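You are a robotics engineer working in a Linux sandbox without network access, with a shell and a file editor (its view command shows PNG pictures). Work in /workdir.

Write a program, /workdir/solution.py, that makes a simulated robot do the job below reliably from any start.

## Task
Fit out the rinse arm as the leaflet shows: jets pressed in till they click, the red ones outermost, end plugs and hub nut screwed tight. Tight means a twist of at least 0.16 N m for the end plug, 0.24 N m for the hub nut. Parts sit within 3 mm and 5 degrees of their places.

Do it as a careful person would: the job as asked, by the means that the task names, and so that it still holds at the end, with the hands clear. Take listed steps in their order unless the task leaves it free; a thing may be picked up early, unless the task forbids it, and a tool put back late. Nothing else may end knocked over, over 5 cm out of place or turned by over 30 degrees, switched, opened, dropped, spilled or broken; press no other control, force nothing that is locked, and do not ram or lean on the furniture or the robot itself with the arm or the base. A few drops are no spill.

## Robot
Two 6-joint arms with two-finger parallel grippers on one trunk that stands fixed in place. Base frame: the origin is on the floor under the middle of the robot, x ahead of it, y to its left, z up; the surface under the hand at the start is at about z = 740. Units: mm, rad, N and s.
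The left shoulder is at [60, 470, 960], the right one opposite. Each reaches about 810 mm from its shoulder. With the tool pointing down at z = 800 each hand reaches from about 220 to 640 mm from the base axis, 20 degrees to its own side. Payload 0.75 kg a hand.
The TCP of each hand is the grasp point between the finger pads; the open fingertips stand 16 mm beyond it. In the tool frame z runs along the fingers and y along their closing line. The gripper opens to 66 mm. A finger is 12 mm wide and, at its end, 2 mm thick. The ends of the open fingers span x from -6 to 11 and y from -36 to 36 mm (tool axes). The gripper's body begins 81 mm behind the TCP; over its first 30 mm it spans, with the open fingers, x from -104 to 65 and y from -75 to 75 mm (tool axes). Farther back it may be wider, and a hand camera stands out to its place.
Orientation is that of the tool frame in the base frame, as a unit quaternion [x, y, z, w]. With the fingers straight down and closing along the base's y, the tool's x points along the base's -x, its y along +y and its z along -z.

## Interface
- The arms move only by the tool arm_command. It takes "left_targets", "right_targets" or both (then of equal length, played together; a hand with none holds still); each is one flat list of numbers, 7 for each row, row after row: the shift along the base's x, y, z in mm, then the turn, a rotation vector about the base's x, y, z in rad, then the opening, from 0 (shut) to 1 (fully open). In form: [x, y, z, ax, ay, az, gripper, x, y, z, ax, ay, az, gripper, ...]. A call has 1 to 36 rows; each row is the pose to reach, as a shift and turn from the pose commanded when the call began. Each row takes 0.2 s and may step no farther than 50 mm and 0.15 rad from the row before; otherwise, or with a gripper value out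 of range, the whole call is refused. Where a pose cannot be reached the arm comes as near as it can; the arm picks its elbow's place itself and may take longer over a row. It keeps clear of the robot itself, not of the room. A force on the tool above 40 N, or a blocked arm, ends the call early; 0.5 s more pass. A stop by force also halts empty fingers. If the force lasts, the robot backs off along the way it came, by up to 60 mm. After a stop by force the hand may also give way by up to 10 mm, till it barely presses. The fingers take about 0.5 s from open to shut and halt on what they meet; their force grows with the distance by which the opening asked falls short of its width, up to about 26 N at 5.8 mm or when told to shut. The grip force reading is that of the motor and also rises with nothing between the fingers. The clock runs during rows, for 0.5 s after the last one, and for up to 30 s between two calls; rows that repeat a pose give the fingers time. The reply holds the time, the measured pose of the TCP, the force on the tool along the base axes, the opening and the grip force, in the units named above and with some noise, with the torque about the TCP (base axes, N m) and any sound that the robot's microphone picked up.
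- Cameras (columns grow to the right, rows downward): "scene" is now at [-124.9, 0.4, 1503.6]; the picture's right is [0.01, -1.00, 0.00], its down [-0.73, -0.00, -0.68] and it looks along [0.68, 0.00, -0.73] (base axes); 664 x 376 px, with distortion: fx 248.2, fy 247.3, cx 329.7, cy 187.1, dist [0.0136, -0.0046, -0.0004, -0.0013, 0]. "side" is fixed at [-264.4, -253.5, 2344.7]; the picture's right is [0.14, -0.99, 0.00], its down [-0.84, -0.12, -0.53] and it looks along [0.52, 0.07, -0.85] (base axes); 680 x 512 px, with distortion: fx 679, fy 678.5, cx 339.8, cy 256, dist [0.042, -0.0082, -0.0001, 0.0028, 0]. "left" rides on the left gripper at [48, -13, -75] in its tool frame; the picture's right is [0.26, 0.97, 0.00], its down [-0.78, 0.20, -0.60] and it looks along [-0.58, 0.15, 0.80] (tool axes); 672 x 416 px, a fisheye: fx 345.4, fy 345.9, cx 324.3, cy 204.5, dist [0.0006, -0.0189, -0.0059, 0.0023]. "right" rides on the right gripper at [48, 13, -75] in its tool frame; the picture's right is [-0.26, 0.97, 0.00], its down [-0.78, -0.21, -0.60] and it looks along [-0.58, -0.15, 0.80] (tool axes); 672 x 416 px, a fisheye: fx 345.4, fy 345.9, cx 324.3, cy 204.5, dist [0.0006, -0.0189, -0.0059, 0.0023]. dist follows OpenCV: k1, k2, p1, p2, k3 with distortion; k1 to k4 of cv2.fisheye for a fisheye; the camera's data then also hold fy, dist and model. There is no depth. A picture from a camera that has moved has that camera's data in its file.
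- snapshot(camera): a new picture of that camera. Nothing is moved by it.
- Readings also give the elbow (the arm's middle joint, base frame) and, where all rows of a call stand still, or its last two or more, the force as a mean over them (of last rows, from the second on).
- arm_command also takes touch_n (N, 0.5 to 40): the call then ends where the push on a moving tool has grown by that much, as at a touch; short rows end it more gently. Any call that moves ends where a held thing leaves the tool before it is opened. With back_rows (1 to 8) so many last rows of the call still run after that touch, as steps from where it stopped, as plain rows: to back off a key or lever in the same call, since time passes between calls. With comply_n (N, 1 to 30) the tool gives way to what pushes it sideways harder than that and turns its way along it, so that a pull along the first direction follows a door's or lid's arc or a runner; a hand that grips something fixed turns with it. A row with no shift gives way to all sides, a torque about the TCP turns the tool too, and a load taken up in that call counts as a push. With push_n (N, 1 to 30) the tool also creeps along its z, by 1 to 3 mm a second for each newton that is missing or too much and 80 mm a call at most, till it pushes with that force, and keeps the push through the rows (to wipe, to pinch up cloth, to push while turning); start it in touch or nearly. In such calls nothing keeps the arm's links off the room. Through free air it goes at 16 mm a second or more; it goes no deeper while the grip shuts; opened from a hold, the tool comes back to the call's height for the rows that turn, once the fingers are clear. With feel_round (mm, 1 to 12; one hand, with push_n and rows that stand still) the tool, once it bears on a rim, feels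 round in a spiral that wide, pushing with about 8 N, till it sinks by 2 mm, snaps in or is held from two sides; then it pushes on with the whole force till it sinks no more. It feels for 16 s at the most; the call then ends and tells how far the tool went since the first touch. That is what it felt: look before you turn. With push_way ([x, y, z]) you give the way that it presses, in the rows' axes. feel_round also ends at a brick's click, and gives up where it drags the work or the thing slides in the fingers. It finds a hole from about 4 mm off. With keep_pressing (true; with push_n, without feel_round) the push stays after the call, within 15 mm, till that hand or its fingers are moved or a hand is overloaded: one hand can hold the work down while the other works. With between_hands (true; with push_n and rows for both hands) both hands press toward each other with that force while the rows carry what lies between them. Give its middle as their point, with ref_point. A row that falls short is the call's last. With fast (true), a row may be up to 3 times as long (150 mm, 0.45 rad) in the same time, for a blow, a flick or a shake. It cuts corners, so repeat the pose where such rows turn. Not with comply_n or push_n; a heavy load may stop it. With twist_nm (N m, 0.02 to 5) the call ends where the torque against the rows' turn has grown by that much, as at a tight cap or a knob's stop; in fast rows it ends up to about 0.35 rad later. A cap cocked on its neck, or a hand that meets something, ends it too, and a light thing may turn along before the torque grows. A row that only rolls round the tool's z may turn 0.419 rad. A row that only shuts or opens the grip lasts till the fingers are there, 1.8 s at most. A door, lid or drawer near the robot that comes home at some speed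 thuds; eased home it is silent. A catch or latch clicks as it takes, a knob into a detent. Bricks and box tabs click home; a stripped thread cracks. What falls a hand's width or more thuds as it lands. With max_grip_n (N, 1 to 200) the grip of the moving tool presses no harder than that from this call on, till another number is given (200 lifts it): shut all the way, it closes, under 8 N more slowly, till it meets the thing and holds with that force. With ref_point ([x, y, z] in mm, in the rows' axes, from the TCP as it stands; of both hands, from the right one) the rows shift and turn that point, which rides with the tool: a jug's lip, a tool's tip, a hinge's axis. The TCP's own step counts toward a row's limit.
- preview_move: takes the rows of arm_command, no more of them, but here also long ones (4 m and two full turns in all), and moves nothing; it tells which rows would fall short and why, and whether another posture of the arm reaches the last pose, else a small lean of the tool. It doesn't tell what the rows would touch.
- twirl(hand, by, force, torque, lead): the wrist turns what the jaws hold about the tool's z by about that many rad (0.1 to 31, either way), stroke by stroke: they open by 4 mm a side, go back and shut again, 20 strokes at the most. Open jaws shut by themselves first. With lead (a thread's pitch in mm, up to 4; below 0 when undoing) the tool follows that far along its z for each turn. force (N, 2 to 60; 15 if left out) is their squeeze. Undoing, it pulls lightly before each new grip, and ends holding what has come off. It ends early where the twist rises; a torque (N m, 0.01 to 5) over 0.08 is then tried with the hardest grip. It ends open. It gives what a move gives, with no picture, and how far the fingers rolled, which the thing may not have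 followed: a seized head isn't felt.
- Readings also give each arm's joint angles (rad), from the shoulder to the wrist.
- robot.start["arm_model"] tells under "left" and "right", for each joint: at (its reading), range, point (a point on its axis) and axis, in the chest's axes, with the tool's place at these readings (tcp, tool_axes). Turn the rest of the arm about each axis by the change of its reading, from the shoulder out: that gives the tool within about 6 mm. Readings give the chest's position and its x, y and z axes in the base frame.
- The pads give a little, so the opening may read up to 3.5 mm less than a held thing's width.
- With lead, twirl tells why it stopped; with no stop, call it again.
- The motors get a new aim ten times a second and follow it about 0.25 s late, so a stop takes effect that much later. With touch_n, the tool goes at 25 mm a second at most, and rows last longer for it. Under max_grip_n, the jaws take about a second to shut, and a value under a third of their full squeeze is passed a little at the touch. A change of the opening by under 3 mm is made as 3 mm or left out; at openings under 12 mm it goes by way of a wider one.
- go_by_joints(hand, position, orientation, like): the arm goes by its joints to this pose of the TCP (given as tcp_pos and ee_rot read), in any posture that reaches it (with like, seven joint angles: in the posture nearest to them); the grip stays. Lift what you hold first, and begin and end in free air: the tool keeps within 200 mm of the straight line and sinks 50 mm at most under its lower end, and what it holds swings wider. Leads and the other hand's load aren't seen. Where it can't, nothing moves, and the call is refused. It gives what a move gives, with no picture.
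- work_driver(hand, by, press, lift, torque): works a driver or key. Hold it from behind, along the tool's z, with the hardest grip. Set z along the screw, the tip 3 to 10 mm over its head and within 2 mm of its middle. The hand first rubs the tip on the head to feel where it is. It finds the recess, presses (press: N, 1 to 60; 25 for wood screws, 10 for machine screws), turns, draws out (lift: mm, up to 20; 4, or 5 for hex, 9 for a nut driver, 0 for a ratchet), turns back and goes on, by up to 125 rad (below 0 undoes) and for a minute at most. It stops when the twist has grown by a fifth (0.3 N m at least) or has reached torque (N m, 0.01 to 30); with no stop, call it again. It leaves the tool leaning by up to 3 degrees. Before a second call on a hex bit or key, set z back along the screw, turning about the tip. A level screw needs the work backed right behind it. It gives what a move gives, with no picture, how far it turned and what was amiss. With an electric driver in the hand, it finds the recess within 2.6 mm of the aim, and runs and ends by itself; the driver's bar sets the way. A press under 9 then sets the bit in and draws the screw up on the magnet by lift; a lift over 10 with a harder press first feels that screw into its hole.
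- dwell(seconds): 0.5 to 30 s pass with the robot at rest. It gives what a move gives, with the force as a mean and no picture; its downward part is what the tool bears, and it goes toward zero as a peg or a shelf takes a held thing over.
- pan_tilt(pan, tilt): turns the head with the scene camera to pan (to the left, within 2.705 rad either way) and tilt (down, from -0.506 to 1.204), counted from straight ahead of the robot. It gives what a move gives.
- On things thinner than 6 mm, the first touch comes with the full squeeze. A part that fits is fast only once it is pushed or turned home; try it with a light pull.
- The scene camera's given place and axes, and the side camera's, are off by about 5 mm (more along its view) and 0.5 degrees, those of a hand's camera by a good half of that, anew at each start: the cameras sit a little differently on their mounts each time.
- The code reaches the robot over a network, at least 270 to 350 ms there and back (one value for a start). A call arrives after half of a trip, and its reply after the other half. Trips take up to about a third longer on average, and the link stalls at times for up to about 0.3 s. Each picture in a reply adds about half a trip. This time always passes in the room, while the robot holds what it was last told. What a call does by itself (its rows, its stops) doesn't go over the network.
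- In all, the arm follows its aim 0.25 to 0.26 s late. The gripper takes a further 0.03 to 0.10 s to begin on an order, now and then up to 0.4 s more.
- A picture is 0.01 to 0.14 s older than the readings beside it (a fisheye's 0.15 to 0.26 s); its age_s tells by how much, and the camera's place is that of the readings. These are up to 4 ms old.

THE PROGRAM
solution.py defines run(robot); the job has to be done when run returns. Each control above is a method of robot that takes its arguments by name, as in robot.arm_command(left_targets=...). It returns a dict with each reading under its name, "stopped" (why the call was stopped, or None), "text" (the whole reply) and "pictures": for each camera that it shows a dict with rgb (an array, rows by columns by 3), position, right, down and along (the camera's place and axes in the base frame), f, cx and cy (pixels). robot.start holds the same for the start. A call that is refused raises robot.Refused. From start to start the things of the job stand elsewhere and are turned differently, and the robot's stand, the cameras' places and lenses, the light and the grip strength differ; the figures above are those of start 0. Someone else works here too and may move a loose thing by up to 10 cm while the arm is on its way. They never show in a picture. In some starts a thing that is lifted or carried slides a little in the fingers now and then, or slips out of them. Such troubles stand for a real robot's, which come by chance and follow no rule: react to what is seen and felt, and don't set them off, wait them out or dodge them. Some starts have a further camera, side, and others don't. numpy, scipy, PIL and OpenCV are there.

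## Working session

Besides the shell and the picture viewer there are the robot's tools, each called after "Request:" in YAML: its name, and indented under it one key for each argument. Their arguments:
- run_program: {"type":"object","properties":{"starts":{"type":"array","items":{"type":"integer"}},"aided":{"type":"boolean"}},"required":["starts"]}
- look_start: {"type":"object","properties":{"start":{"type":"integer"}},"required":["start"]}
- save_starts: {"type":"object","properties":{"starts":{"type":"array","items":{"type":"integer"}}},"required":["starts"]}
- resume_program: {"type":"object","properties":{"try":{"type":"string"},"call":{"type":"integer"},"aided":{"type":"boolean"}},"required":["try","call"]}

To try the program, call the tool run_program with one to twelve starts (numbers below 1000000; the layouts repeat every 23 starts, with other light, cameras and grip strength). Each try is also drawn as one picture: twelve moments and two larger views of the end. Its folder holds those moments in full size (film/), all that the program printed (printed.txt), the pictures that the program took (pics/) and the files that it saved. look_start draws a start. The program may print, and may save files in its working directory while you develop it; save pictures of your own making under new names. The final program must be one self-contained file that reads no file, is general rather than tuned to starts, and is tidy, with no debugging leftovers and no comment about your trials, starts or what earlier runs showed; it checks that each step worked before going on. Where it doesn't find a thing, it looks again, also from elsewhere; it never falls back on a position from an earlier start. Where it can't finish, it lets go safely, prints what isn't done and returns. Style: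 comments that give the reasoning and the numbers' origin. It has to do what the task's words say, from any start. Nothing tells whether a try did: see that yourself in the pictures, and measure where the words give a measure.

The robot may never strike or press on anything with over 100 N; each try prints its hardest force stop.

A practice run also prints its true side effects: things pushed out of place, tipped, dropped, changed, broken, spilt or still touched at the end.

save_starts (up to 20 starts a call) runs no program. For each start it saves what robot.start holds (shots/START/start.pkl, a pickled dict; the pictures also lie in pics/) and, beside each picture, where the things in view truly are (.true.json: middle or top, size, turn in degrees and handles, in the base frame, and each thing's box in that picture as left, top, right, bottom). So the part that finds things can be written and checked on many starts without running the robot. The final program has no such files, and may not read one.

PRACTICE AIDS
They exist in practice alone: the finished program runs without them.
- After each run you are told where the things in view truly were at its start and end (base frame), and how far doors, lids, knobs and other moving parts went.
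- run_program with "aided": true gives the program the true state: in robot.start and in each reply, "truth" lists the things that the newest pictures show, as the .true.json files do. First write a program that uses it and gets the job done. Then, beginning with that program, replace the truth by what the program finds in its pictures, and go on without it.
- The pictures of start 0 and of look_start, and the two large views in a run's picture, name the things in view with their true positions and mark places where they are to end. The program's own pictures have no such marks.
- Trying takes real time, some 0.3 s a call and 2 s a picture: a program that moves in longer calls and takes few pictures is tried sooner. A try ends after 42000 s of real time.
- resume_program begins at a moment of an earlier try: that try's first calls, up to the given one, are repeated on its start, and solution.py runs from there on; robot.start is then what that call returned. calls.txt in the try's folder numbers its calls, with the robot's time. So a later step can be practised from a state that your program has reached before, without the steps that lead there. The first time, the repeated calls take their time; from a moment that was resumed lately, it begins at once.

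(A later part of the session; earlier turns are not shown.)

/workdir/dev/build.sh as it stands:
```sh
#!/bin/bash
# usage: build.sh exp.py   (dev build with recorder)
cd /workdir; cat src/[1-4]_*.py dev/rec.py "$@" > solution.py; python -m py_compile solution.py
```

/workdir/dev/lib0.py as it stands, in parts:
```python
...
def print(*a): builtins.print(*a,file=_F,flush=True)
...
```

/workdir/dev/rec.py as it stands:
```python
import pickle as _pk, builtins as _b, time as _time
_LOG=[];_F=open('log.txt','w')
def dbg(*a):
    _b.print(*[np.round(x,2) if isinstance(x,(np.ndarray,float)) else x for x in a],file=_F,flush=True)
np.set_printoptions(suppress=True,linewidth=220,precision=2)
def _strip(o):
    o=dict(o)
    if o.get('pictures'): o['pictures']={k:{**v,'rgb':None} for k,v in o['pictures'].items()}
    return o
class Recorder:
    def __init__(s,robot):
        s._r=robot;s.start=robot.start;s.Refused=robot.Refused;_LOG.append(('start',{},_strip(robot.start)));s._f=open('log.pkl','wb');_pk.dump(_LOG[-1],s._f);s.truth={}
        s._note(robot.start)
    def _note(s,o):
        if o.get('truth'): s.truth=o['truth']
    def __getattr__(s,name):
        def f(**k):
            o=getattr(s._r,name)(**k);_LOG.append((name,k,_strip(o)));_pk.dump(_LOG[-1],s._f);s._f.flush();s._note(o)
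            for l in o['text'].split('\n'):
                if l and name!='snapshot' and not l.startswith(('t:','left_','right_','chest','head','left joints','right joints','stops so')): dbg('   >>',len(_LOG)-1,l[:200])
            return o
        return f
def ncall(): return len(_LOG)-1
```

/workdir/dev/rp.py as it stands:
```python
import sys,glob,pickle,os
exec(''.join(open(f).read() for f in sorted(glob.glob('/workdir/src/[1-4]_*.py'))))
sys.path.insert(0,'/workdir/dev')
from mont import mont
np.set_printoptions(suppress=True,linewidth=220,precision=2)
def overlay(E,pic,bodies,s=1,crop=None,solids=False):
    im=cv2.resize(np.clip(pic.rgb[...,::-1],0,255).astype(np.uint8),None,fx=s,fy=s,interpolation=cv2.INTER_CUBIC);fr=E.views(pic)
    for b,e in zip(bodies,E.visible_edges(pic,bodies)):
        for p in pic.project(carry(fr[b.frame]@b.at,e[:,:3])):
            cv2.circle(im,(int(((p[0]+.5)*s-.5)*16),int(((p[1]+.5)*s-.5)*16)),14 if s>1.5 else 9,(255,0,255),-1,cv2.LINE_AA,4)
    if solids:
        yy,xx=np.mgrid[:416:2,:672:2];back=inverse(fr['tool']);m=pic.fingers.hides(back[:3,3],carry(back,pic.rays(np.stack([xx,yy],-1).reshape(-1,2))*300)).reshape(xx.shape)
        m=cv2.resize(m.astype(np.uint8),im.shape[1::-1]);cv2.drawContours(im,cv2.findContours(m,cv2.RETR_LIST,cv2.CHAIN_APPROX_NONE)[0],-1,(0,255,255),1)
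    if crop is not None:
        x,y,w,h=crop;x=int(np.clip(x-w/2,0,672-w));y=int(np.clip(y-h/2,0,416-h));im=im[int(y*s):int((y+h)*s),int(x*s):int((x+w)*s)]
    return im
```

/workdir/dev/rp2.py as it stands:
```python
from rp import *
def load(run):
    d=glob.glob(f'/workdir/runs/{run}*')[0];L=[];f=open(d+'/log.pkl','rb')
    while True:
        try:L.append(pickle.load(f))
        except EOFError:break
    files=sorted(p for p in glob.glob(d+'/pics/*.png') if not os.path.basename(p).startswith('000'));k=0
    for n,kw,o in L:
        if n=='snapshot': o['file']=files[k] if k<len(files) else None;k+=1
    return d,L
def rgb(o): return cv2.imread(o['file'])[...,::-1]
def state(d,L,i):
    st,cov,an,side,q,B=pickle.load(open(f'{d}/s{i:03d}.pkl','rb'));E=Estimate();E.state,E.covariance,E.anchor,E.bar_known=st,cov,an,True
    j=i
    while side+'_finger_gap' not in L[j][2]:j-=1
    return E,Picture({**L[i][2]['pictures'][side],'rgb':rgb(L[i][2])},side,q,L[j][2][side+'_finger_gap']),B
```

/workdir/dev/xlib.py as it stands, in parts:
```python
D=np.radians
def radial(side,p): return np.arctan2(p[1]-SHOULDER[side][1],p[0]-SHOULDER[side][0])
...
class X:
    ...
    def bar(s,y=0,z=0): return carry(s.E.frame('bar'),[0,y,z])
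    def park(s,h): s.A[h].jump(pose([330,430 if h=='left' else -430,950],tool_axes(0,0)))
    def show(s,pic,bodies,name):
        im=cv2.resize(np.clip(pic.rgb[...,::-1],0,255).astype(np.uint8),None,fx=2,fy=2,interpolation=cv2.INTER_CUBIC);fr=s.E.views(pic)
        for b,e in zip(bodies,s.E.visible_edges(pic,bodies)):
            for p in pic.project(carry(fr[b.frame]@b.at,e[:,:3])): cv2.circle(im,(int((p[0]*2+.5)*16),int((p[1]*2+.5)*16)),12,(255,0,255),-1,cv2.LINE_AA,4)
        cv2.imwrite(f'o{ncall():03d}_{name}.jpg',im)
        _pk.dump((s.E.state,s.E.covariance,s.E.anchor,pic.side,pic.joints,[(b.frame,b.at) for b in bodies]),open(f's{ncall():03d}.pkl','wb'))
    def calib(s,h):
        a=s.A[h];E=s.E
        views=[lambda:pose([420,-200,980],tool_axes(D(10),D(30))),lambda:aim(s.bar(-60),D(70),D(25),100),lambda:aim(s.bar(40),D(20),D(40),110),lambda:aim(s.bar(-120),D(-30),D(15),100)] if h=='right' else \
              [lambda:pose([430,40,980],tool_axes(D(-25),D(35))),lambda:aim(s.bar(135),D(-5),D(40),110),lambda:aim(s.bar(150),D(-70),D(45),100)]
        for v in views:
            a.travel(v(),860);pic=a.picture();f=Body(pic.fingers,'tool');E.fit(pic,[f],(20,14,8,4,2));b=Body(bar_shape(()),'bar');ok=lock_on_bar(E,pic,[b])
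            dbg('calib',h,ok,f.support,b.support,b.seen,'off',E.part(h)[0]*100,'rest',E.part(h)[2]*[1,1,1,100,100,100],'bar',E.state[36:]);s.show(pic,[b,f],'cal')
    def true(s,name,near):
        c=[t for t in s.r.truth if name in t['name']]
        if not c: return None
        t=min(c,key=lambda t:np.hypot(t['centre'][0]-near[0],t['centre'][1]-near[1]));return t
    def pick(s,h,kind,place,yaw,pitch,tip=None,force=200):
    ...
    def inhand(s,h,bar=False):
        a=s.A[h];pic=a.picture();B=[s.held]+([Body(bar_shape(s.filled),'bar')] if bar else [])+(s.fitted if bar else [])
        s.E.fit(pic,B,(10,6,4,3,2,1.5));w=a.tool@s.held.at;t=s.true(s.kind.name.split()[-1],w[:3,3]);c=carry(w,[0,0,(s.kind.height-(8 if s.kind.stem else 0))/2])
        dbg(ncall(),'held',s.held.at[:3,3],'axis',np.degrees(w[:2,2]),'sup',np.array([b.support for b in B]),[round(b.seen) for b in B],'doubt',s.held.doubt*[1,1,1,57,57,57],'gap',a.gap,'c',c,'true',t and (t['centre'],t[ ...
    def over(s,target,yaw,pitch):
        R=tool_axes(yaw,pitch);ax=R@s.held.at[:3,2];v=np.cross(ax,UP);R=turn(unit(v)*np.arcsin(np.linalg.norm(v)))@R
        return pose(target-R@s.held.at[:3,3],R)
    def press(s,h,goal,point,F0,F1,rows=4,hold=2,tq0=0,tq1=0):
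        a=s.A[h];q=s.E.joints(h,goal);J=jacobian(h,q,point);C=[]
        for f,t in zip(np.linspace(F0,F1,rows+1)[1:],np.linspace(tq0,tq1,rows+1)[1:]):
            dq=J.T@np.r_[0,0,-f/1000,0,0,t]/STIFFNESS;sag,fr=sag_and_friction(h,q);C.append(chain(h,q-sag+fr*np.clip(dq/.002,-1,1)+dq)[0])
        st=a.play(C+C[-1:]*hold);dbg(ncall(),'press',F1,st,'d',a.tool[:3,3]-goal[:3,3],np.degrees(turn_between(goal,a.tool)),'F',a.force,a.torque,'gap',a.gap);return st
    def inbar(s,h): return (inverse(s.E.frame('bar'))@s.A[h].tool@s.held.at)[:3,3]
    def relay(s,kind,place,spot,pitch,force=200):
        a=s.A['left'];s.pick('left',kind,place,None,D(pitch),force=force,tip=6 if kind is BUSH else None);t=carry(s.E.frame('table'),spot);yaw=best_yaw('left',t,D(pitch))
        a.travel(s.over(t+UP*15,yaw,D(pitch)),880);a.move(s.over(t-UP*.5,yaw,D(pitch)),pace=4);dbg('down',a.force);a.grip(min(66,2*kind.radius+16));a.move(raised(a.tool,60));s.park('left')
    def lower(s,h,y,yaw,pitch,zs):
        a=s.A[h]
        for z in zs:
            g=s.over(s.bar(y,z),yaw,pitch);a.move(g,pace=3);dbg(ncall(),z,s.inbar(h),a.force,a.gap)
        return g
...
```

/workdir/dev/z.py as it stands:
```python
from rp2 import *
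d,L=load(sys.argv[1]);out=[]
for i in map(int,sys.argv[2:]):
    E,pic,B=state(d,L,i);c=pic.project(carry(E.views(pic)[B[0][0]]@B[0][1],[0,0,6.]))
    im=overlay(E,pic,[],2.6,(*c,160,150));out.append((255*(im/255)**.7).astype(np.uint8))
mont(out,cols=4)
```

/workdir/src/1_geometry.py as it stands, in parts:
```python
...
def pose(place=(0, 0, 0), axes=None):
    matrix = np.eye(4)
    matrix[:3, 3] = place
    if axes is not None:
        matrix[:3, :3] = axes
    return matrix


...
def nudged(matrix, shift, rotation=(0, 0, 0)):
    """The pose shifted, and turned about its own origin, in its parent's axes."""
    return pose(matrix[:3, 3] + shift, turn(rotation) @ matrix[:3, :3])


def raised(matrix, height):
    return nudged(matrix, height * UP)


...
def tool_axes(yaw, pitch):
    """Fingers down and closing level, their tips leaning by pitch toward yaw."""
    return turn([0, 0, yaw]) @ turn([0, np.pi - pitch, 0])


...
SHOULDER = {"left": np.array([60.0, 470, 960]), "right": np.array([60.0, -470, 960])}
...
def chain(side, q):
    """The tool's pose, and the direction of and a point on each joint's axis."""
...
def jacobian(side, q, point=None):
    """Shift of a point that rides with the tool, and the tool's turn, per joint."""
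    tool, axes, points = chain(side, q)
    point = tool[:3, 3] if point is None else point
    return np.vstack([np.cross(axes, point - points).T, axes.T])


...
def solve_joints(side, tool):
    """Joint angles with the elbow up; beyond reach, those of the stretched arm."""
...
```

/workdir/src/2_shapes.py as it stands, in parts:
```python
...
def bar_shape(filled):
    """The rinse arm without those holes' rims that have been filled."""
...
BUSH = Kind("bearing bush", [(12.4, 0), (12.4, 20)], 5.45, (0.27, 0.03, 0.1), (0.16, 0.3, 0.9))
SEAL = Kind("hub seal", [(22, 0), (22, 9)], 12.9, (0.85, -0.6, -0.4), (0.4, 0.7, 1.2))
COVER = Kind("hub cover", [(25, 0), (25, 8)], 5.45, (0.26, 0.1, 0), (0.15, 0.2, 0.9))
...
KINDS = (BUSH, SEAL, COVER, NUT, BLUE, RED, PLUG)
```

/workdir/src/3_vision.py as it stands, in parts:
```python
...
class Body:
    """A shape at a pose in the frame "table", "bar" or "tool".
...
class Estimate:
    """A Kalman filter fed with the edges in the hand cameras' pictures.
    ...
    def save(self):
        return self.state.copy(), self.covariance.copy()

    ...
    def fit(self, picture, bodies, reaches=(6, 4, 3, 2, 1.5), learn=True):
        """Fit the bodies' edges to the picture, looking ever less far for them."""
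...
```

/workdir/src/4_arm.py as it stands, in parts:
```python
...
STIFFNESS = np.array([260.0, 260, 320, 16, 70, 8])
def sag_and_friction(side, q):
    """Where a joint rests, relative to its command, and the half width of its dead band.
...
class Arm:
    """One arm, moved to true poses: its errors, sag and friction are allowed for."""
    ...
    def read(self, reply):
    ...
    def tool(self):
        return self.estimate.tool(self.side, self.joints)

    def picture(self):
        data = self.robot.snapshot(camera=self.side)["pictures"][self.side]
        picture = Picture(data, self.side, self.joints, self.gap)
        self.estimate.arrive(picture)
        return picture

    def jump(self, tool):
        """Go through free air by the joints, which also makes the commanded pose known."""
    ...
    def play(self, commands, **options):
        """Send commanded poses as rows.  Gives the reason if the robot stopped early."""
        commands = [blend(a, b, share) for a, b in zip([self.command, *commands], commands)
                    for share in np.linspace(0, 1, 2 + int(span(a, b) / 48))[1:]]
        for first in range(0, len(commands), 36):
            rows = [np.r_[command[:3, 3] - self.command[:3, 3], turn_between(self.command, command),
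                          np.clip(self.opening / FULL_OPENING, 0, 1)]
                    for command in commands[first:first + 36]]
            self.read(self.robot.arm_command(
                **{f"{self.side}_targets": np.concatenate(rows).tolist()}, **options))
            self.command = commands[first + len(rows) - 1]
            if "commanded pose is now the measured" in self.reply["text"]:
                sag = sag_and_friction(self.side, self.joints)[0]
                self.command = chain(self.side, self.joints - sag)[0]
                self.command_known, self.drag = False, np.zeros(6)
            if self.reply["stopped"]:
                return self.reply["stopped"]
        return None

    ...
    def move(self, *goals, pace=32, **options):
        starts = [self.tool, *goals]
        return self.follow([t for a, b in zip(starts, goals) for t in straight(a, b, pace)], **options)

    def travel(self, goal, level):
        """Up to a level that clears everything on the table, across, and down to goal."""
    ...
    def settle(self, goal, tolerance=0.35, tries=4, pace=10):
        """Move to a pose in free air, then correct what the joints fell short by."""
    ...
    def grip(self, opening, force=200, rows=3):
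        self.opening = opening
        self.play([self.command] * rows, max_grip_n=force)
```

View /workdir/start0/pics/000_side.png

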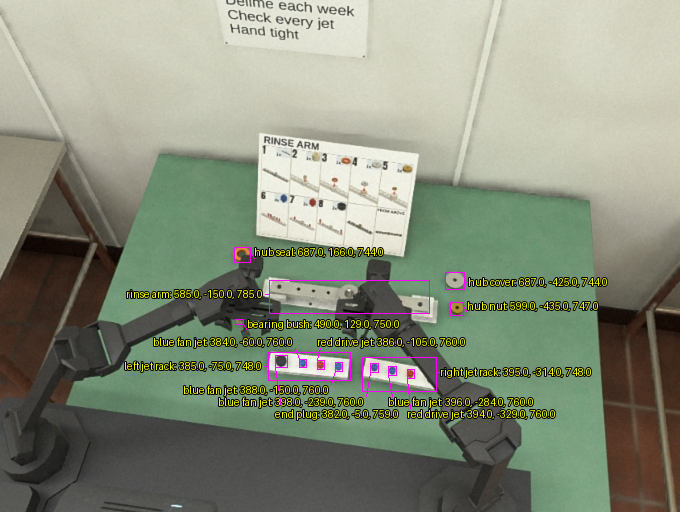

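```bash
cd /workdir/dev; cat > /tmp/a.py <<'E'
import sys;sys.path.insert(0,'/workdir/dev')
from rp2 import *
d,L=load('012')
for i in list(range(110,121))+list(range(161,170)):
    n,k,o=L[i]
    if n=='snapshot':continue
    T=np.reshape(k.get('right_targets',[0]*7),(-1,7))
    print(i,n,round(o['t'],1),len(T),T[-1],{a:b for a,b in k.items() if 'targets' not in a and a!='like'},o['right_finger_gap'],o['right_finger_force'],np.array(o['right_joint angles']))
print(L[165][2]['text'][:900])
E
python /tmp/a.py | cut -c1-260; python z.py 012 179 183 199 205
```

```text
110 arm_command 224.2 3 [0. 0. 0. 0. 0. 0. 0.] {'max_grip_n': 8} 38.5 7.0 [ 0.81  0.91  0.    1.19  0.02  0.66 -0.01]
111 arm_command 226.4 7 [ 5.4   5.62 35.61  0.03 -0.02 -0.    0.  ] {} 37.3 6.6 [0.81 0.89 0.   1.19 0.01 0.69 0.  ]
112 arm_command 228.7 7 [-0.38 -2.73 47.77  0.    0.   -0.    0.  ] {} 37.3 7.1 [0.81 0.8  0.   1.18 0.01 0.79 0.01]
114 arm_command 233.7 16 [  97.04 -127.8    12.95   -0.13    0.11   -0.25    0.  ] {} 37.3 6.7 [ 0.55  0.86  0.    0.91 -0.02  1.13  0.  ]
116 arm_command 237.1 9 [ -1.01   2.69 -33.84  -0.01   0.01   0.     0.  ] {} 41.9 8.8 [ 0.56  0.91  0.    0.93 -0.02  1.07  0.01]
117 arm_command 238.8 4 [ 6.36  1.2  26.52  0.03 -0.03 -0.01  0.  ] {} 42.1 9.9 [ 0.56  0.91  0.    0.93 -0.02  1.07  0.01]
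118 arm_command 240.5 4 [ -2.32   0.51 -21.31  -0.02   0.02   0.01   0.  ] {} 42.1 9.3 [ 0.56  0.92  0.    0.92 -0.02  1.07  0.01]
119 arm_command 242.2 4 [-1.08 -0.67 16.59  0.01 -0.01  0.    0.  ] {} 42.1 9.8 [ 0.56  0.91  0.    0.93 -0.02  1.07  0.01]
120 arm_command 244.3 6 [ -1.73  -2.18 -25.15  -0.02   0.02   0.     0.  ] {} 42.1 9.5 [ 0.56  0.92  0.    0.93 -0.02  1.07  0.01]
161 arm_command 324.9 6 [-3.59 -1.41 -7.   -0.01  0.01  0.    0.  ] {} 47.9 23.6 [ 0.54  0.78  0.    1.21  0.01  0.67 -0.01]
162 arm_command 327.0 6 [-2.26 -1.69 -5.85 -0.01  0.01  0.    0.  ] {} 47.9 24.0 [ 0.54  0.78  0.    1.21  0.02  0.67 -0.02]
164 arm_command 329.5 4 [ 5.68  3.4  13.4   0.02 -0.02 -0.01  0.  ] {} 47.9 24.0 [ 0.54  0.78  0.    1.22  0.01  0.67 -0.01]
165 arm_command 331.7 3 [0.   0.   0.   0.   0.   0.   0.97] {'max_grip_n': 200} 63.7 0.0 [ 0.54  0.78  0.    1.22  0.01  0.67 -0.01]
166 arm_command 334.2 8 [ 4.09  2.42 74.12  0.02 -0.04  0.    0.97] {} 63.7 0.0 [ 0.54  0.7   0.    1.25  0.01  0.69 -0.01]
168 arm_command 339.1 17 [   6.17 -290.96  -48.47   -0.01    0.12   -0.84    0.76] {} 49.9 0.2 [ 0.12  0.55  0.    1.59 -0.28  0.63  0.6 ]
169 arm_command 341.0 5 [-12.39   3.85 -17.08   0.     0.01  -0.     0.76] {} 49.9 0.0 [ 0.12  0.55  0.    1.66 -0.31  0.57  0.66]
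t: 331.7
left_tcp_pos: [332.5, 425.4, 950.4]
left_ee_rot: [0.006, 1.0, -0.014, 0.011]
left_force: [0.0, -0.1, -1.4]
left_mean force: [0.38, -0.16, -0.05]
left_ft_torque: [-0.02, -0.01, -0.02]
left_finger_gap: 60.5
left_finger_force: 0.0
left_joint angles: [0.143, -0.215, 0.0, 2.182, 0.028, 1.15, 0.119]
left_elbow: [55.0, 470.8, 1266.0]
right_tcp_pos: [590.1, -149.5, 831.3]
right_ee_rot: [-0.26, 0.935, 0.067, 0.23]
right_force: [-0.7, 0.6, -0.4]
right_mean force: [4.68, 3.1, 0.98]
right_ft_torque: [0.1, -0.17, -0.03]
right_finger_gap: 63.7
right_finger_force: 0.0
right_joint angles: [0.541, 0.78, 0.0, 1.215, 0.01, 0.665, -0.009]
right_elbow: [277.0, -339.0, 1131.8]
right hand out of reach, approached as far as the arm can: row 1 (row 1: the arm can't take that pose from this posture; short by 0.0 mm and 0.052 rad)
right joints allow a turn about the tool's z of: [2.967, -2.967]
chest posi
```

```bash
cd /workdir/dev; cat > /tmp/a.py <<'E'
import sys;sys.path.insert(0,'/workdir/dev')
from rp2 import *
class R: pass
for run in ('011','012'):
  d,L=load(run);r=R();r.start=L[0][2];E=Estimate();A={h:Arm(r,E,h) for h in SHOULDER};cmd={}
  out=[]
  for i,(n,k,o) in enumerate(L):
    if n=='go_by_joints': h=k['hand'];cmd[h]=pose(k['position'],Rotation.from_quat(k['orientation']).as_matrix())
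    elif n=='arm_command':
        h='left' if 'left_targets' in k else 'right'
        if h not in cmd: continue
        T=np.reshape(k[h+'_targets'],(-1,7))[-1];cmd[h]=nudged(cmd[h],T[:3],T[3:6])
    else: continue
    a=A[h];a.read(o);q=a.joints;f=np.array(o.get(h+'_mean force',a.force))
    tau=jacobian(h,q).T@np.r_[f/1000,a.torque]
    qc=solve_joints(h,cmd[h]);dev=qc-(q-sag_and_friction(h,q)[0])
    out.append((i,h=='left',*(1000*dev),*(1000*(dev+tau/STIFFNESS)),q[4]))
  out=np.array(out);np.save(f'/tmp/w{run}.npy',out)
  m=(out[:,0]<(165 if run=='012' else 999))&(out[:,-1]>.3)
  print(run,'dev rms',np.sqrt((out[m,2:8]**2).mean(0)),'\nresid mean',out[m,8:14].mean(0),'std',out[m,8:14].std(0),'max',np.abs(out[m,8:14]).max(0))
  if run=='012': print(out[(out[:,0]>158)&(out[:,0]<200)][::2,[0,8,9,10,11,12,13]].round())
E
python /tmp/a.py
```

```text
011 dev rms [  79.37  200.2    96.97  261.83  229.72 1448.72] 
resid mean [  -5.11  138.69   56.11  -85.77  -47.43 -356.1 ] std [  78.86  131.1    78.17  253.12  220.21 1403.61] max [ 217.29  455.93  295.83  877.07  661.36 5488.28]
012 dev rms [ 2.1  20.08  9.67  4.6   5.24  4.93] 
resid mean [-0.35  3.49 -0.03 -0.74 -1.28  0.43] std [ 2.08 12.53  5.87  8.16 23.75  7.28] max [ 6.86 25.68 22.02 29.85 48.38 17.12]
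[[ 159.   -2.    9.   -3.   10.    9.    3.]
 [ 162.    1.    4.   -8.   -2.  -15.   -4.]
 [ 165.   -2.   33.    1.   10.   -7.    2.]
 [ 168.  -11.   24.  -43.   56.   57.  -40.]
 [ 171.  -13.   30.  -41.   93.   88.  -91.]
 [ 174.  -12.   28.  -44.   98.   91.  -91.]
 [ 176.  -14.   28.  -42.  114.   94. -106.]
 [ 178.  -12.   27.  -40.   92.   85.  -94.]
 [ 181.  -11.   11.  -50.  103.   78.  -97.]
 [ 184.   15.   25.  -47.  -41.   40.   54.]
 [ 187.   20.   41.  -47.  -72.   95.   66.]
 [ 189.   21.   39.  -56.  -72.   87.   70.]
 [ 191.   18.   38.  -46.  -62.   89.   70.]
 [ 193.   11.   28.  -60.  -37.   63.   64.]
 [ 197.    2.   16.  -66.    0.   60.   22.]]
```

View /tmp/m.png

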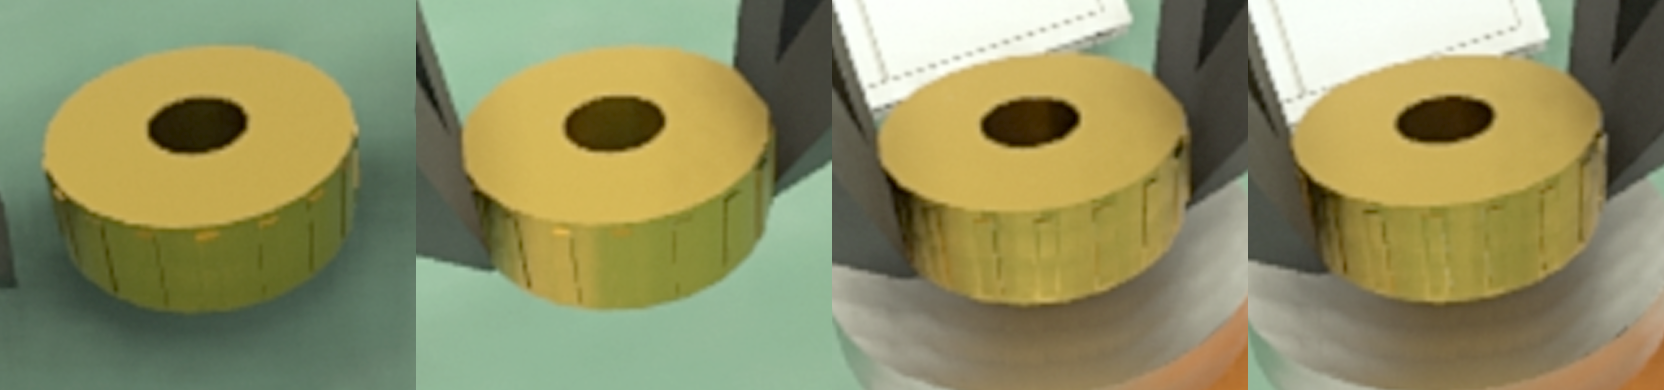

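```bash
cd /workdir; cat >> dev/rec.py <<'E'
import copyreg as _cr, io as _io, os as _os
def _kind(n): return next(k for k in KINDS if k.name==n)
class _P(_pk.Pickler):
    def persistent_id(s,o):
        if isinstance(o,Recorder): return ('robot',)
        if isinstance(o,Kind): return ('kind',o.name)
        if isinstance(o,type) and globals().get(o.__name__) is o and o.__module__==__name__: return ('class',o.__name__)
        if isinstance(o,Shape) and o.kind is not None:
            for n in('seated','whole'):
                if getattr(o.kind,n) is o: return ('shape',o.kind.name,n)
def checkpoint(obj):
    _P(open(f'c{ncall():03d}.pkl','wb'),2).dump(obj);dbg('CHECKPOINT',ncall())
def revive(data,robot):
    class U(_pk.Unpickler):
        def persistent_load(s,p): return robot if p[0]=='robot' else _kind(p[1]) if p[0]=='kind' else globals()[p[1]] if p[0]=='class' else getattr(_kind(p[1]),p[2])
    return U(_io.BytesIO(data)).load()
E
python - <<'E'
import re
p='/workdir/src/4_arm.py';s=open(p).read()
s=s.replace('''            if "commanded pose is now the measured" in self.reply["text"]:
''','''            if "out of reach" in self.reply["text"]:
                self.command_known = False
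            if "commanded pose is now the measured" in self.reply["text"]:
''')
open(p,'w').write(s)
E
cat >> dev/xlib.py <<'E'
    def relax(s,h):
        a=s.A[h];a.drag=np.zeros(6);a.play([chain(h,a.joints-sag_and_friction(h,a.joints)[0])[0]]*3)
    def put(s,h,kind,y,yaw,pitch,hover,start,zs,F):
        a=s.A[h];a.travel(s.over(s.bar(y,hover),yaw,pitch),890);s.inhand(h,True)
        dbg('settle',a.settle(s.over(s.bar(y,start),yaw,pitch)),a.force,a.short*1000);s.inhand(h,True);dbg(s.inbar(h))
        g=s.lower(h,y,yaw,pitch,zs)
        for f0,f in zip([0,*F],F): s.press(h,g,s.bar(y,zs[-1]),f0,f);dbg(s.inbar(h))
        s.inhand(h,True);dbg(s.inbar(h));return g
    def look(s,h,kind,y,z):
        a=s.A[h];pic=a.picture();b=Body(kind.seated,'bar',pose([0,y,z]),(1,1,2,.02,.02,0));B=[b,Body(bar_shape(s.filled|{y}),'bar')]+s.fitted;s.E.fit(pic,B);s.show(pic,B,'left');dbg(ncall(),'left at',b.at[:3,3],b.at[:2,2]*57,b.support,s.true(kind.name,s.bar(y)))
    def leave(s,h,kind,y,z):
        a=s.A[h];s.relax(h);a.grip(min(66,2*kind.radius+14));a.move(raised(a.tool,45),pace=10);s.look(h,kind,y,z)
    def tips(s,h,y,z,yaw,pitch,gap,F):
        a=s.A[h];R=tool_axes(yaw,pitch);g=pose(s.bar(y,z)-R@[8,0,16],R);a.opening=gap;a.settle(raised(g,30),.6);a.move(raised(g,5),pace=8);a.move(g,pace=3);dbg('tips',a.gap,a.tool[:3,3]-g[:3,3],a.force)
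        for f0,f in zip([0,*F],F): s.press(h,g,s.bar(y,z),f0,f)
        s.relax(h);a.move(raised(g,40),pace=10);a.grip(60)
E
cat > dev/e4.py <<'E'
def run(robot):
    dbg('fs',_os.path.exists('/workdir/truths.txt'),_os.getcwd(),__name__)
    s=X(robot);s.park('right');s.A['left'].jump(pose([430,40,980],tool_axes(D(-25),D(35))));s.calib('left');a=s.A['right']
    s.relay(BUSH,[490,129,0],[480,-30,0],28)
    s.calib('right');yaw=radial('right',s.bar());h='right';p=D(22)
    s.pick(h,BUSH,[480,-30,0],None,p,tip=14);s.put(h,BUSH,0,yaw,p,56,44,(36,13,9,3,-1),(6,12,18,24));s.leave(h,BUSH,0,-1)
    s.tips(h,0,19,yaw,p,15.5,(8,16,24));s.look(h,BUSH,0,-1);s.fitted.append(Body(BUSH.seated,'bar',pose([0,0,-1])))
    a.move(raised(a.tool,60));s.park('right');checkpoint(s);s.relay(SEAL,[687,166,0],[480,-30,0],36,2)
    s.pick(h,SEAL,[480,-30,0],None,p,force=2);s.put(h,SEAL,0,yaw,p,32,23,(20,18,15,12,10),(3,6));s.leave(h,SEAL,0,10)
    s.tips(h,0,19,yaw,p,33,(8,16));s.look(h,SEAL,0,10);s.fitted.append(Body(SEAL.seated,'bar',pose([0,0,10])));checkpoint(s)
    s.pick(h,COVER,[687,-425,0],None,D(25));a.travel(s.over(s.bar(0,56),yaw,D(25)),890);s.inhand(h,True);checkpoint(s)
    s.put(h,COVER,0,yaw,D(25),56,44,(42,41,40,39),())
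    checkpoint(s)
E
dev/build.sh dev/xlib.py dev/e4.py
```

```text
(no output)
```

Request:
run_program:
  starts: [0]
  aided: true

```text
start 0: the program ran to its end; ended at 354 s after 179 calls; force stops 0; side effects: ra cover is still touched; ra cover does not stay where it was left; picture: runs/013_start0/film.png
truly, at the start (base frame, mm): bearing bush middle [490.0, 129.0, 750.0], turned -87.0 degrees; hub seal middle [687.0, 166.0, 744.0], turned -125.0 degrees; hub cover middle [687.0, -425.0, 744.0], turned -95.0 degrees; red drive jet middle [386.0, -105.0, 760.0], turned -88.0 degrees; blue fan jet middle [384.0, -60.0, 760.0], turned -88.0 degrees; blue fan jet middle [388.0, -150.0, 760.0], turned -88.0 degrees; blue fan jet middle [396.0, -284.0, 760.0], turned -93.0 degrees; blue fan jet middle [398.0, -239.0, 760.0], turned -93.0 degrees; red drive jet middle [394.0, -329.0, 760.0], turned -93.0 degrees; end plug middle [382.0, -5.0, 759.0], turned -88.0 degrees; end plug middle [391.0, -384.0, 759.0], turned -93.0 degrees; hub nut middle [599.0, -435.0, 747.0], turned -127.0 degrees; left jet rack middle [385.0, -75.0, 748.0], turned -88.0 degrees; right jet rack middle [395.0, -314.0, 748.0], turned -93.0 degrees; rinse arm middle [585.0, -150.0, 785.0], turned -90.0 degrees
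truly, at the end (base frame, mm): bearing bush middle [586.0, -149.0, 785.0], turned -82.0 degrees; hub seal middle [586.0, -149.0, 789.0], turned 166.0 degrees; hub cover middle [586.0, -149.0, 817.0], turned -69.0 degrees; red drive jet middle [386.0, -105.0, 760.0], turned -88.0 degrees; blue fan jet middle [384.0, -60.0, 760.0], turned -88.0 degrees; blue fan jet middle [388.0, -150.0, 760.0], turned -88.0 degrees; blue fan jet middle [396.0, -284.0, 760.0], turned -93.0 degrees; blue fan jet middle [398.0, -239.0, 760.0], turned -93.0 degrees; red drive jet middle [394.0, -329.0, 760.0], turned -93.0 degrees; end plug middle [382.0, -5.0, 759.0], turned -88.0 degrees; end plug middle [391.0, -384.0, 759.0], turned -93.0 degrees; hub nut middle [599.0, -435.0, 747.0], turned -127.0 degrees; rinse arm middle [586.0, -149.0, 785.0], turned -90.0 degrees; left jet rack middle [385.0, -75.0, 748.0], turned -88.0 degrees; right jet rack middle [395.0, -314.0, 748.0], turned -93.0 degrees; leaflet middle [846.0, -74.0, 873.0], turned -92.0 degrees
```

```bash
cd /workdir; cut -c1-215 runs/013_start0/log.txt | grep -v '^calib\|^yaw\|^look\|^lift\|^in tool\|^at grasp' | sed -e 's/doubt \[[^]]*\]//' -e 's/rest.*//' -e "s/'size.*'tilt'//" | head -120
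```

```text
fs True /workdir/runs/013_start0 <run_path>
grip 23.2 25.7 [ 9.5 -5.1 -0.5] [ 0.9  -0.15  1.47]
24 held [ 9.11 -0.04 21.64] axis [-0.32 -0.26] sup [0.99] [540]  gap 23.2 c [487.54 132.66 810.07] true ([490.0, 130.0, 810.0], 0) 
down [-3.9  4.   3.1]
grip 23.6 25.8 [-8.1 -8.2  3.3] [0.81 0.46 0.54]
52 held [11.2   0.11 29.01] axis [1.08 0.15] sup [0.91] [555]  gap 23.6 c [478.64 -32.61 807.06] true ([481.0, -35.0, 808.0], 1) 
54 held [11.18  0.14 29.07] axis [-0.32 -0.15] sup [0.98 0.96] [555, 1182]  gap 23.6 c [ 584.63 -147.5   839.23] true ([586.0, -150.0, 840.0], 1) 
settle [0.17 0.2  0.26] [2.3 2.3 3.7] [-0.5   3.86 -8.37  1.65 11.82 -3.49]
56 held [11.16  0.11 29.02] axis [-0.53 -0.11] sup [0.97 0.93] [556, 1264]  gap 23.6 c [ 583.94 -146.77  827.2 ] true ([585.0, -150.0, 828.0], 1) 
[ 0.27 -0.1  44.35]
57 36 [ 0.47  0.41 36.44] [-7.6 -4.1  2.5] 23.6
58 13 [ 0.41 -0.28 12.17] [-0.9  0.3  3.6] 23.6
59 9 [-0.22 -0.43  8.9 ] [-2.  -0.6  5.2] 23.6
60 3 [1.13 0.65 7.17] [-1.4 -0.8  8. ] 23.6
61 -1 [1.34 0.65 5.35] [-1.5  0.  13.6] 23.6
62 press 6 None d [0.97 0.5  4.44] [ 0.   -0.36  0.11] F [-2.5 -1.2 13.1] [ 0.12 -0.07 -0.04] gap 23.6
[1.17 0.49 3.45]
63 press 12 None d [0.59 0.42 2.16] [-0.18 -0.36  0.5 ] F [ 0.4  0.2 15.9] [-0.01 -0.11  0.05] gap 23.6
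[0.78 0.32 1.16]
64 press 18 None d [0.19 0.07 1.11] [-0.42 -0.35  0.23] F [ 4.2  2.1 21.5] [ 0.04  0.16 -0.07] gap 23.6
[ 0.38 -0.16  0.12]
65 press 24 None d [-0.36 -0.46 -1.71] [-0.56 -0.13  0.28] F [ 8.2  5.  26.5] [ 0.06  0.21 -0.03] gap 23.6
[-0.3  -0.75 -2.71]
66 held [ 9.16  1.64 24.15] axis [-13.42  -6.17] sup [0.47 0.85] [402, 1211]  gap 23.6 c [ 580.01 -147.14  784.83] true ([586.0, -150.0, 785.0], 0) 
[-1.49  0.62  2.67]
70 left at [ 0.16 -0.05  1.12] [-0.15 -0.08] 0.96 {'name': 'bearing bush', 'centre': [586.0, -150.0, 785.0], : 0, 'foot_top_z': [775.0, 795.0]}
tips 15.7 [ 0.21 -0.05  2.52] [3.6 2.3 7.8]
77 press 8 None d [0.3  0.01 2.29] [-0.26 -0.08  0.21] F [-6.2 -3.8 12.4] [ 0.27 -0.21 -0.05] gap 15.7
78 press 16 None d [ 0.37 -0.01  2.24] [-0.24 -0.27  0.25] F [ 5.5  4.2 22.4] [-0.11  0.22 -0.03] gap 15.7
79 press 24 None d [0.4  0.01 2.22] [-0.58 -0.18  0.32] F [-8.7 -5.  27.7] [ 0.29 -0.23 -0.03] gap 15.7
83 left at [0.22 0.07 0.98] [-0.17 -0.22] 0.92 {'name': 'bearing bush', 'centre': [586.0, -149.0, 785.0], : 0, 'foot_top_z': [775.0, 795.0]}
CHECKPOINT 85
grip 42.1 1.4 [-12.2   5.6   3.8] [ 0.16 -1.13 -0.74]
101 held [ 6.36  0.32 19.77] axis [-0.68  0.28] sup [0.78] [877]  gap 42.1 c [684.08 169.8  803.06] true ([685.0, 167.0, 806.0], 0) 
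down [-10.    9.3   5.2]
grip 41.8 1.1 [-2.9 -3.6  3.7] [-0.61  0.99 -1.11]
121 held [ 4.21 -0.36 19.72] axis [-0.58 -1.73] sup [0.76] [958]  gap 41.8 c [480.81 -27.36 804.14] true ([482.0, -30.0, 807.0], 0) 
123 held [ 5.17 -0.02 17.76] axis [0.93 1.34] sup [0.77 0.83 0.79] [995, 1229, 45]  gap 42.7 c [ 583.27 -147.79  810.84] true ([585.0, -150.0, 812.0], 1) 
settle [-1.18 -0.83 -1.95] [-13.   -7.8   0.9] [ 0.44 -0.09 -5.79 -1.26  1.72  2.17]
128 held [ 5.15 -0.01 17.76] axis [-0.47 -0.25] sup [0.8  0.86 0.  ] [970, 1128, 0]  gap 42.8 c [ 582.76 -147.82  798.2 ] true ([584.0, -150.0, 799.0], 1) 
[-1.26 -0.88 21.01]
129 20 [-0.55 -0.5  18.08] [-13.   -8.3   1. ] 42.8
130 18 [ 0.25 -0.07 18.09] [-10.1  -5.1   5.3] 42.7
131 15 [ 0.5   0.33 17.44] [-3.4 -2.7  5.3] 42.5
132 12 [ 0.07 -0.06 13.52] [-8.4 -5.7  4.6] 42.5
133 10 [ 0.29  0.   12.34] [-4.3 -2.4  6.5] 42.5
134 press 3 None d [-0.57 -0.37 -0.01] [-0.04  0.12  0.  ] F [3.2 2.  8.6] [-0.11  0.26  0.09] gap 42.5
[-0.61 -0.38  9.98]
135 press 6 None d [-0.51 -0.37 -0.13] [-0.09  0.04 -0.1 ] F [ 8.5  5.6 12. ] [-0.04  0.34  0.05] gap 42.5
[-0.52 -0.4   9.87]
136 held [ 3.96 -0.24 19.61] axis [-7.96 -3.46] sup [0.39 0.86 0.07] [731, 1083, 352]  gap 42.5 c [ 584.52 -146.87  785.82] true ([585.0, -150.0, 795.0], 8) 
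[1.07 0.32 8.65]
140 left at [-0.44 -0.25 17.31] [-5.92 -3.2 ] 0.92 {'name': 'hub seal', 'centre': [585.0, -150.0, 795.0], : 8, 'foot_top_z': [787.0, 804.0]}
tips 33.5 [0.   0.55 5.21] [-8.3 -5.3  9.2]
147 press 8 None d [-0.11 -0.08  1.82] [-0.17 -0.14  0.21] F [ 0.5  1.9 13.7] [-0.11  0.13  0.  ] gap 33.5
148 press 16 None d [-0.09  0.17  0.05] [-0.25 -0.09  0.26] F [-2.  -0.4 18.6] [ 0.26 -0.05  0.01] gap 33.5
152 left at [ 0.01  0.05 10.  ] [-0.04  0.2 ] 0.84 {'name': 'hub seal', 'centre': [586.0, -149.0, 789.0], : 0, 'foot_top_z': [784.0, 793.0]}
CHECKPOINT 152
grip 48.4 25.9 [-3.1  0.2  3.5] [-0.62  5.54 -1.38]
165 held [ 5.33  0.06 17.72] axis [ 0.95 -0.13] sup [0.94] [931]  gap 48.4 c [ 686.62 -423.12  801.19] true ([686.0, -426.0, 803.0], 1) 
167 held [ 5.36  0.08 17.71] axis [0.21 0.12] sup [0.94 0.9  0.28 0.85] [931, 1032, 215, 559]  gap 48.4 c [ 583.34 -147.15  831.56] true ([584.0, -149.0, 832.0], 0) 
CHECKPOINT 167
169 held [ 5.36  0.09 17.68] axis [0.22 0.13] sup [0.94 0.91 0.22 0.83] [931, 1046, 225, 561]  gap 48.4 c [ 583.81 -147.56  831.84] true ([585.0, -150.0, 833.0], 0) 
settle [0.11 0.27 0.93] [-7.7 -4.   1.2] [-1.2   1.68 -0.53  4.24  0.99 -2.54]
174 held [ 5.37  0.08 17.61] axis [-0.36  0.07] sup [0.96 0.88 0.21 0.6 ] [932, 986, 134, 557]  gap 48.4 c [ 584.56 -146.97  821.66] true ([586.0, -149.0, 823.0], 1) 
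[ 0.14  0.22 44.89]
175 42 [-0.42  0.06 40.54] [-11.2  -5.9   0.4] 48.4
176 41 [ 0.22 -0.84 40.61] [ 5.4  3.9 -5.3] 48.4
177 40 [ 0.17 -0.38 41.44] [ 6.4  3.5 -5.1] 48.4
178 39 [ 1.12  0.25 39.4 ] [1.9 1.3 2.5] 48.4
179 held [ 5.39  0.07 17.63] axis [0.08 0.04] sup [0.97 0.84 0.06 0.63] [930, 906, 83, 534]  gap 48.4 c [ 585.46 -146.98  815.88] true ([586.0, -149.0, 817.0], 0) 
[ 0.78  0.12 39.18]
CHECKPOINT 179
```

```bash
cd /workdir/dev; cat > /tmp/a.py <<'E'
import sys;sys.path.insert(0,'/workdir/dev')
from rp2 import *
class R: pass
d,L=load('013');r=R();r.start=L[0][2];E=Estimate();A={h:Arm(r,E,h) for h in SHOULDER};cmd={};last=None
np.set_printoptions(precision=1)
for i,(n,k,o) in enumerate(L):
    if n=='go_by_joints': h=k['hand'];cmd[h]=pose(k['position'],Rotation.from_quat(k['orientation']).as_matrix());T=[]
    elif n=='arm_command':
        h='left' if 'left_targets' in k else 'right'
        T=np.reshape(k[h+'_targets'],(-1,7));cmd[h]=nudged(cmd[h],T[-1,:3],T[-1,3:6])
    else: continue
    a=A[h];q0=a.joints;a.read(o);q=a.joints;sag,fr=sag_and_friction(h,q)
    dev=solve_joints(h,cmd[h])-(q-sag)
    if 53<=i<=59 or 124<=i<=131 or 153<=i<=178: print(i,len(T),'dq',' '.join(f'{x:7.1f}' for x in 1000*(q-q0)),' dev',' '.join(f'{x:5.1f}' for x in 1000*dev),' f2 %.1f'%(fr[1]*1000))
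E
python /tmp/a.py
```

```text
53 16 dq  -251.4   -16.2   -75.5   -19.7    73.0     8.7  dev  -0.1  16.1   4.8  -1.4   1.1   5.6  f2 16.4
55 5 dq     2.1    14.5    15.2    -1.5   -30.8     4.9  dev   1.7  20.5  -3.0   0.0   8.3  -1.0  f2 16.5
57 8 dq    -1.3    17.3    -6.9     6.8    -3.7    -4.3  dev  -2.3  19.0  -7.9   2.7   0.1  -4.5  f2 16.5
58 15 dq     0.7    34.6    20.0    -6.2   -54.3     0.5  dev  -1.0  18.1   1.3   2.4   3.1  -4.1  f2 16.6
59 5 dq    -0.5     5.6    -0.3     2.9    -1.4    -0.7  dev  -2.5  18.7   3.8   5.5  -4.0  -3.3  f2 16.6
124 5 dq    -4.6     8.3    32.2    16.8   -66.8    -8.4  dev  -0.9  11.4  12.6   0.7  -5.4  -0.5  f2 16.7
125 4 dq     3.2    -6.7     2.9    -7.7    -1.3     4.5  dev   1.1 -17.9  12.4   1.0  -5.1   0.0  f2 16.6
126 4 dq    -1.8     0.1    13.7     8.8   -10.4    -8.2  dev  -2.8  16.1   1.4   1.0   5.1   2.2  f2 16.6
127 4 dq    -0.6     1.3    -3.9    -1.9     8.4     3.1  dev  -2.3  15.7  -9.6  -5.3   7.4   5.9  f2 16.6
129 5 dq     0.3    16.0   -24.2    -1.6    20.8     4.5  dev  -1.8  13.3  -7.6  -1.3   6.8   1.4  f2 16.7
130 4 dq    -0.6     1.2    -1.6     2.0    -2.9    -2.4  dev  -2.1  15.3  -4.9   1.1  -2.5  -0.2  f2 16.7
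131 5 dq    -0.3     1.3     0.4     2.5    -3.8    -3.4  dev   0.8  18.9   8.1  -3.0  -4.9   3.2  f2 16.7
153 19 dq  -480.1    23.6    15.9    -7.1   -99.0    -6.3  dev  -2.4  14.0   8.6   2.6  -1.6   1.9  f2 16.7
154 5 dq    -0.4   -24.0   105.0     3.0   -78.7     4.2  dev  -2.0 -16.7   5.8   5.6  -3.6   1.6  f2 16.4
156 6 dq     3.3    82.7   -32.7    -3.0   -49.1     3.4  dev   4.6  19.6 -14.9  -1.7   2.7   6.3  f2 16.7
158 7 dq     2.3    69.2   -52.5    -2.4   -13.0     5.4  dev   3.2  16.9 -10.7  -1.1   0.2   2.8  f2 16.9
159 4 dq    -0.1     1.8    -6.9     7.0     8.3    -0.1  dev   4.0  14.4  -6.5  -0.9   2.7   3.3  f2 16.9
160 4 dq     2.6    11.4     1.1    -9.7   -17.6     2.9  dev   2.2  14.3   4.6   0.1  -0.9   1.0  f2 16.9
162 3 dq     7.4    -0.5     3.6     4.8    -4.0     2.5  dev  -5.2  14.8   0.9  -4.7   3.2  -1.5  f2 16.9
163 7 dq    -8.9   -22.8    -1.9     1.9    31.6   -12.4  dev  -1.8 -19.8  -8.2  -3.7   4.4   5.3  f2 16.9
164 7 dq    -1.9   -77.4   -17.9    -0.3   103.3     3.1  dev  -0.1 -25.3   0.6  -3.1  -6.8   5.5  f2 16.8
166 22 dq   477.8  -105.3    97.8     0.5    -9.3    -7.4  dev   1.8  13.5   7.0  -5.3  -5.9   7.5  f2 16.3
168 10 dq    -1.0     0.5    -2.5    -0.2     2.9     0.4  dev  -0.1  15.0   6.7  -5.3  -8.7   6.8  f2 16.3
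170 5 dq     0.0    18.8     9.5     0.3   -28.1     0.4  dev   2.7  13.9   6.5  -5.8  -6.9   6.5  f2 16.3
171 4 dq     0.4    -0.3     2.3    -2.4    -4.9     3.4  dev   2.6 -20.1   4.7  -5.4  -4.0   5.8  f2 16.3
172 4 dq     1.7    -3.9    -0.1    -6.6     2.4     5.7  dev   1.0 -17.6  -8.4   1.0   2.9   0.9  f2 16.3
173 4 dq    -0.4     0.2    -1.1     2.0    -1.5    -2.0  dev  -4.1  16.2  -8.4   7.8  -2.3  -3.9  f2 16.3
175 5 dq    -3.0     9.6    -5.3    13.7     4.2    -5.3  dev  -2.4  12.5  -6.1  -0.9   1.1  -1.8  f2 16.3
176 5 dq    -0.2     0.3    -1.0    -6.7     0.9     2.8  dev   2.2 -18.9   7.6  -0.3 -10.0  -0.5  f2 16.3
177 4 dq     0.1    -1.3    -0.0     2.8     0.0    -8.1  dev   2.2 -16.1   8.4  -3.2 -12.2   3.5  f2 16.3
178 5 dq     0.2     3.3     3.3    -0.3   -13.4    -0.2  dev   2.1  14.9   5.8  -3.0  -1.0   7.8  f2 16.4
```

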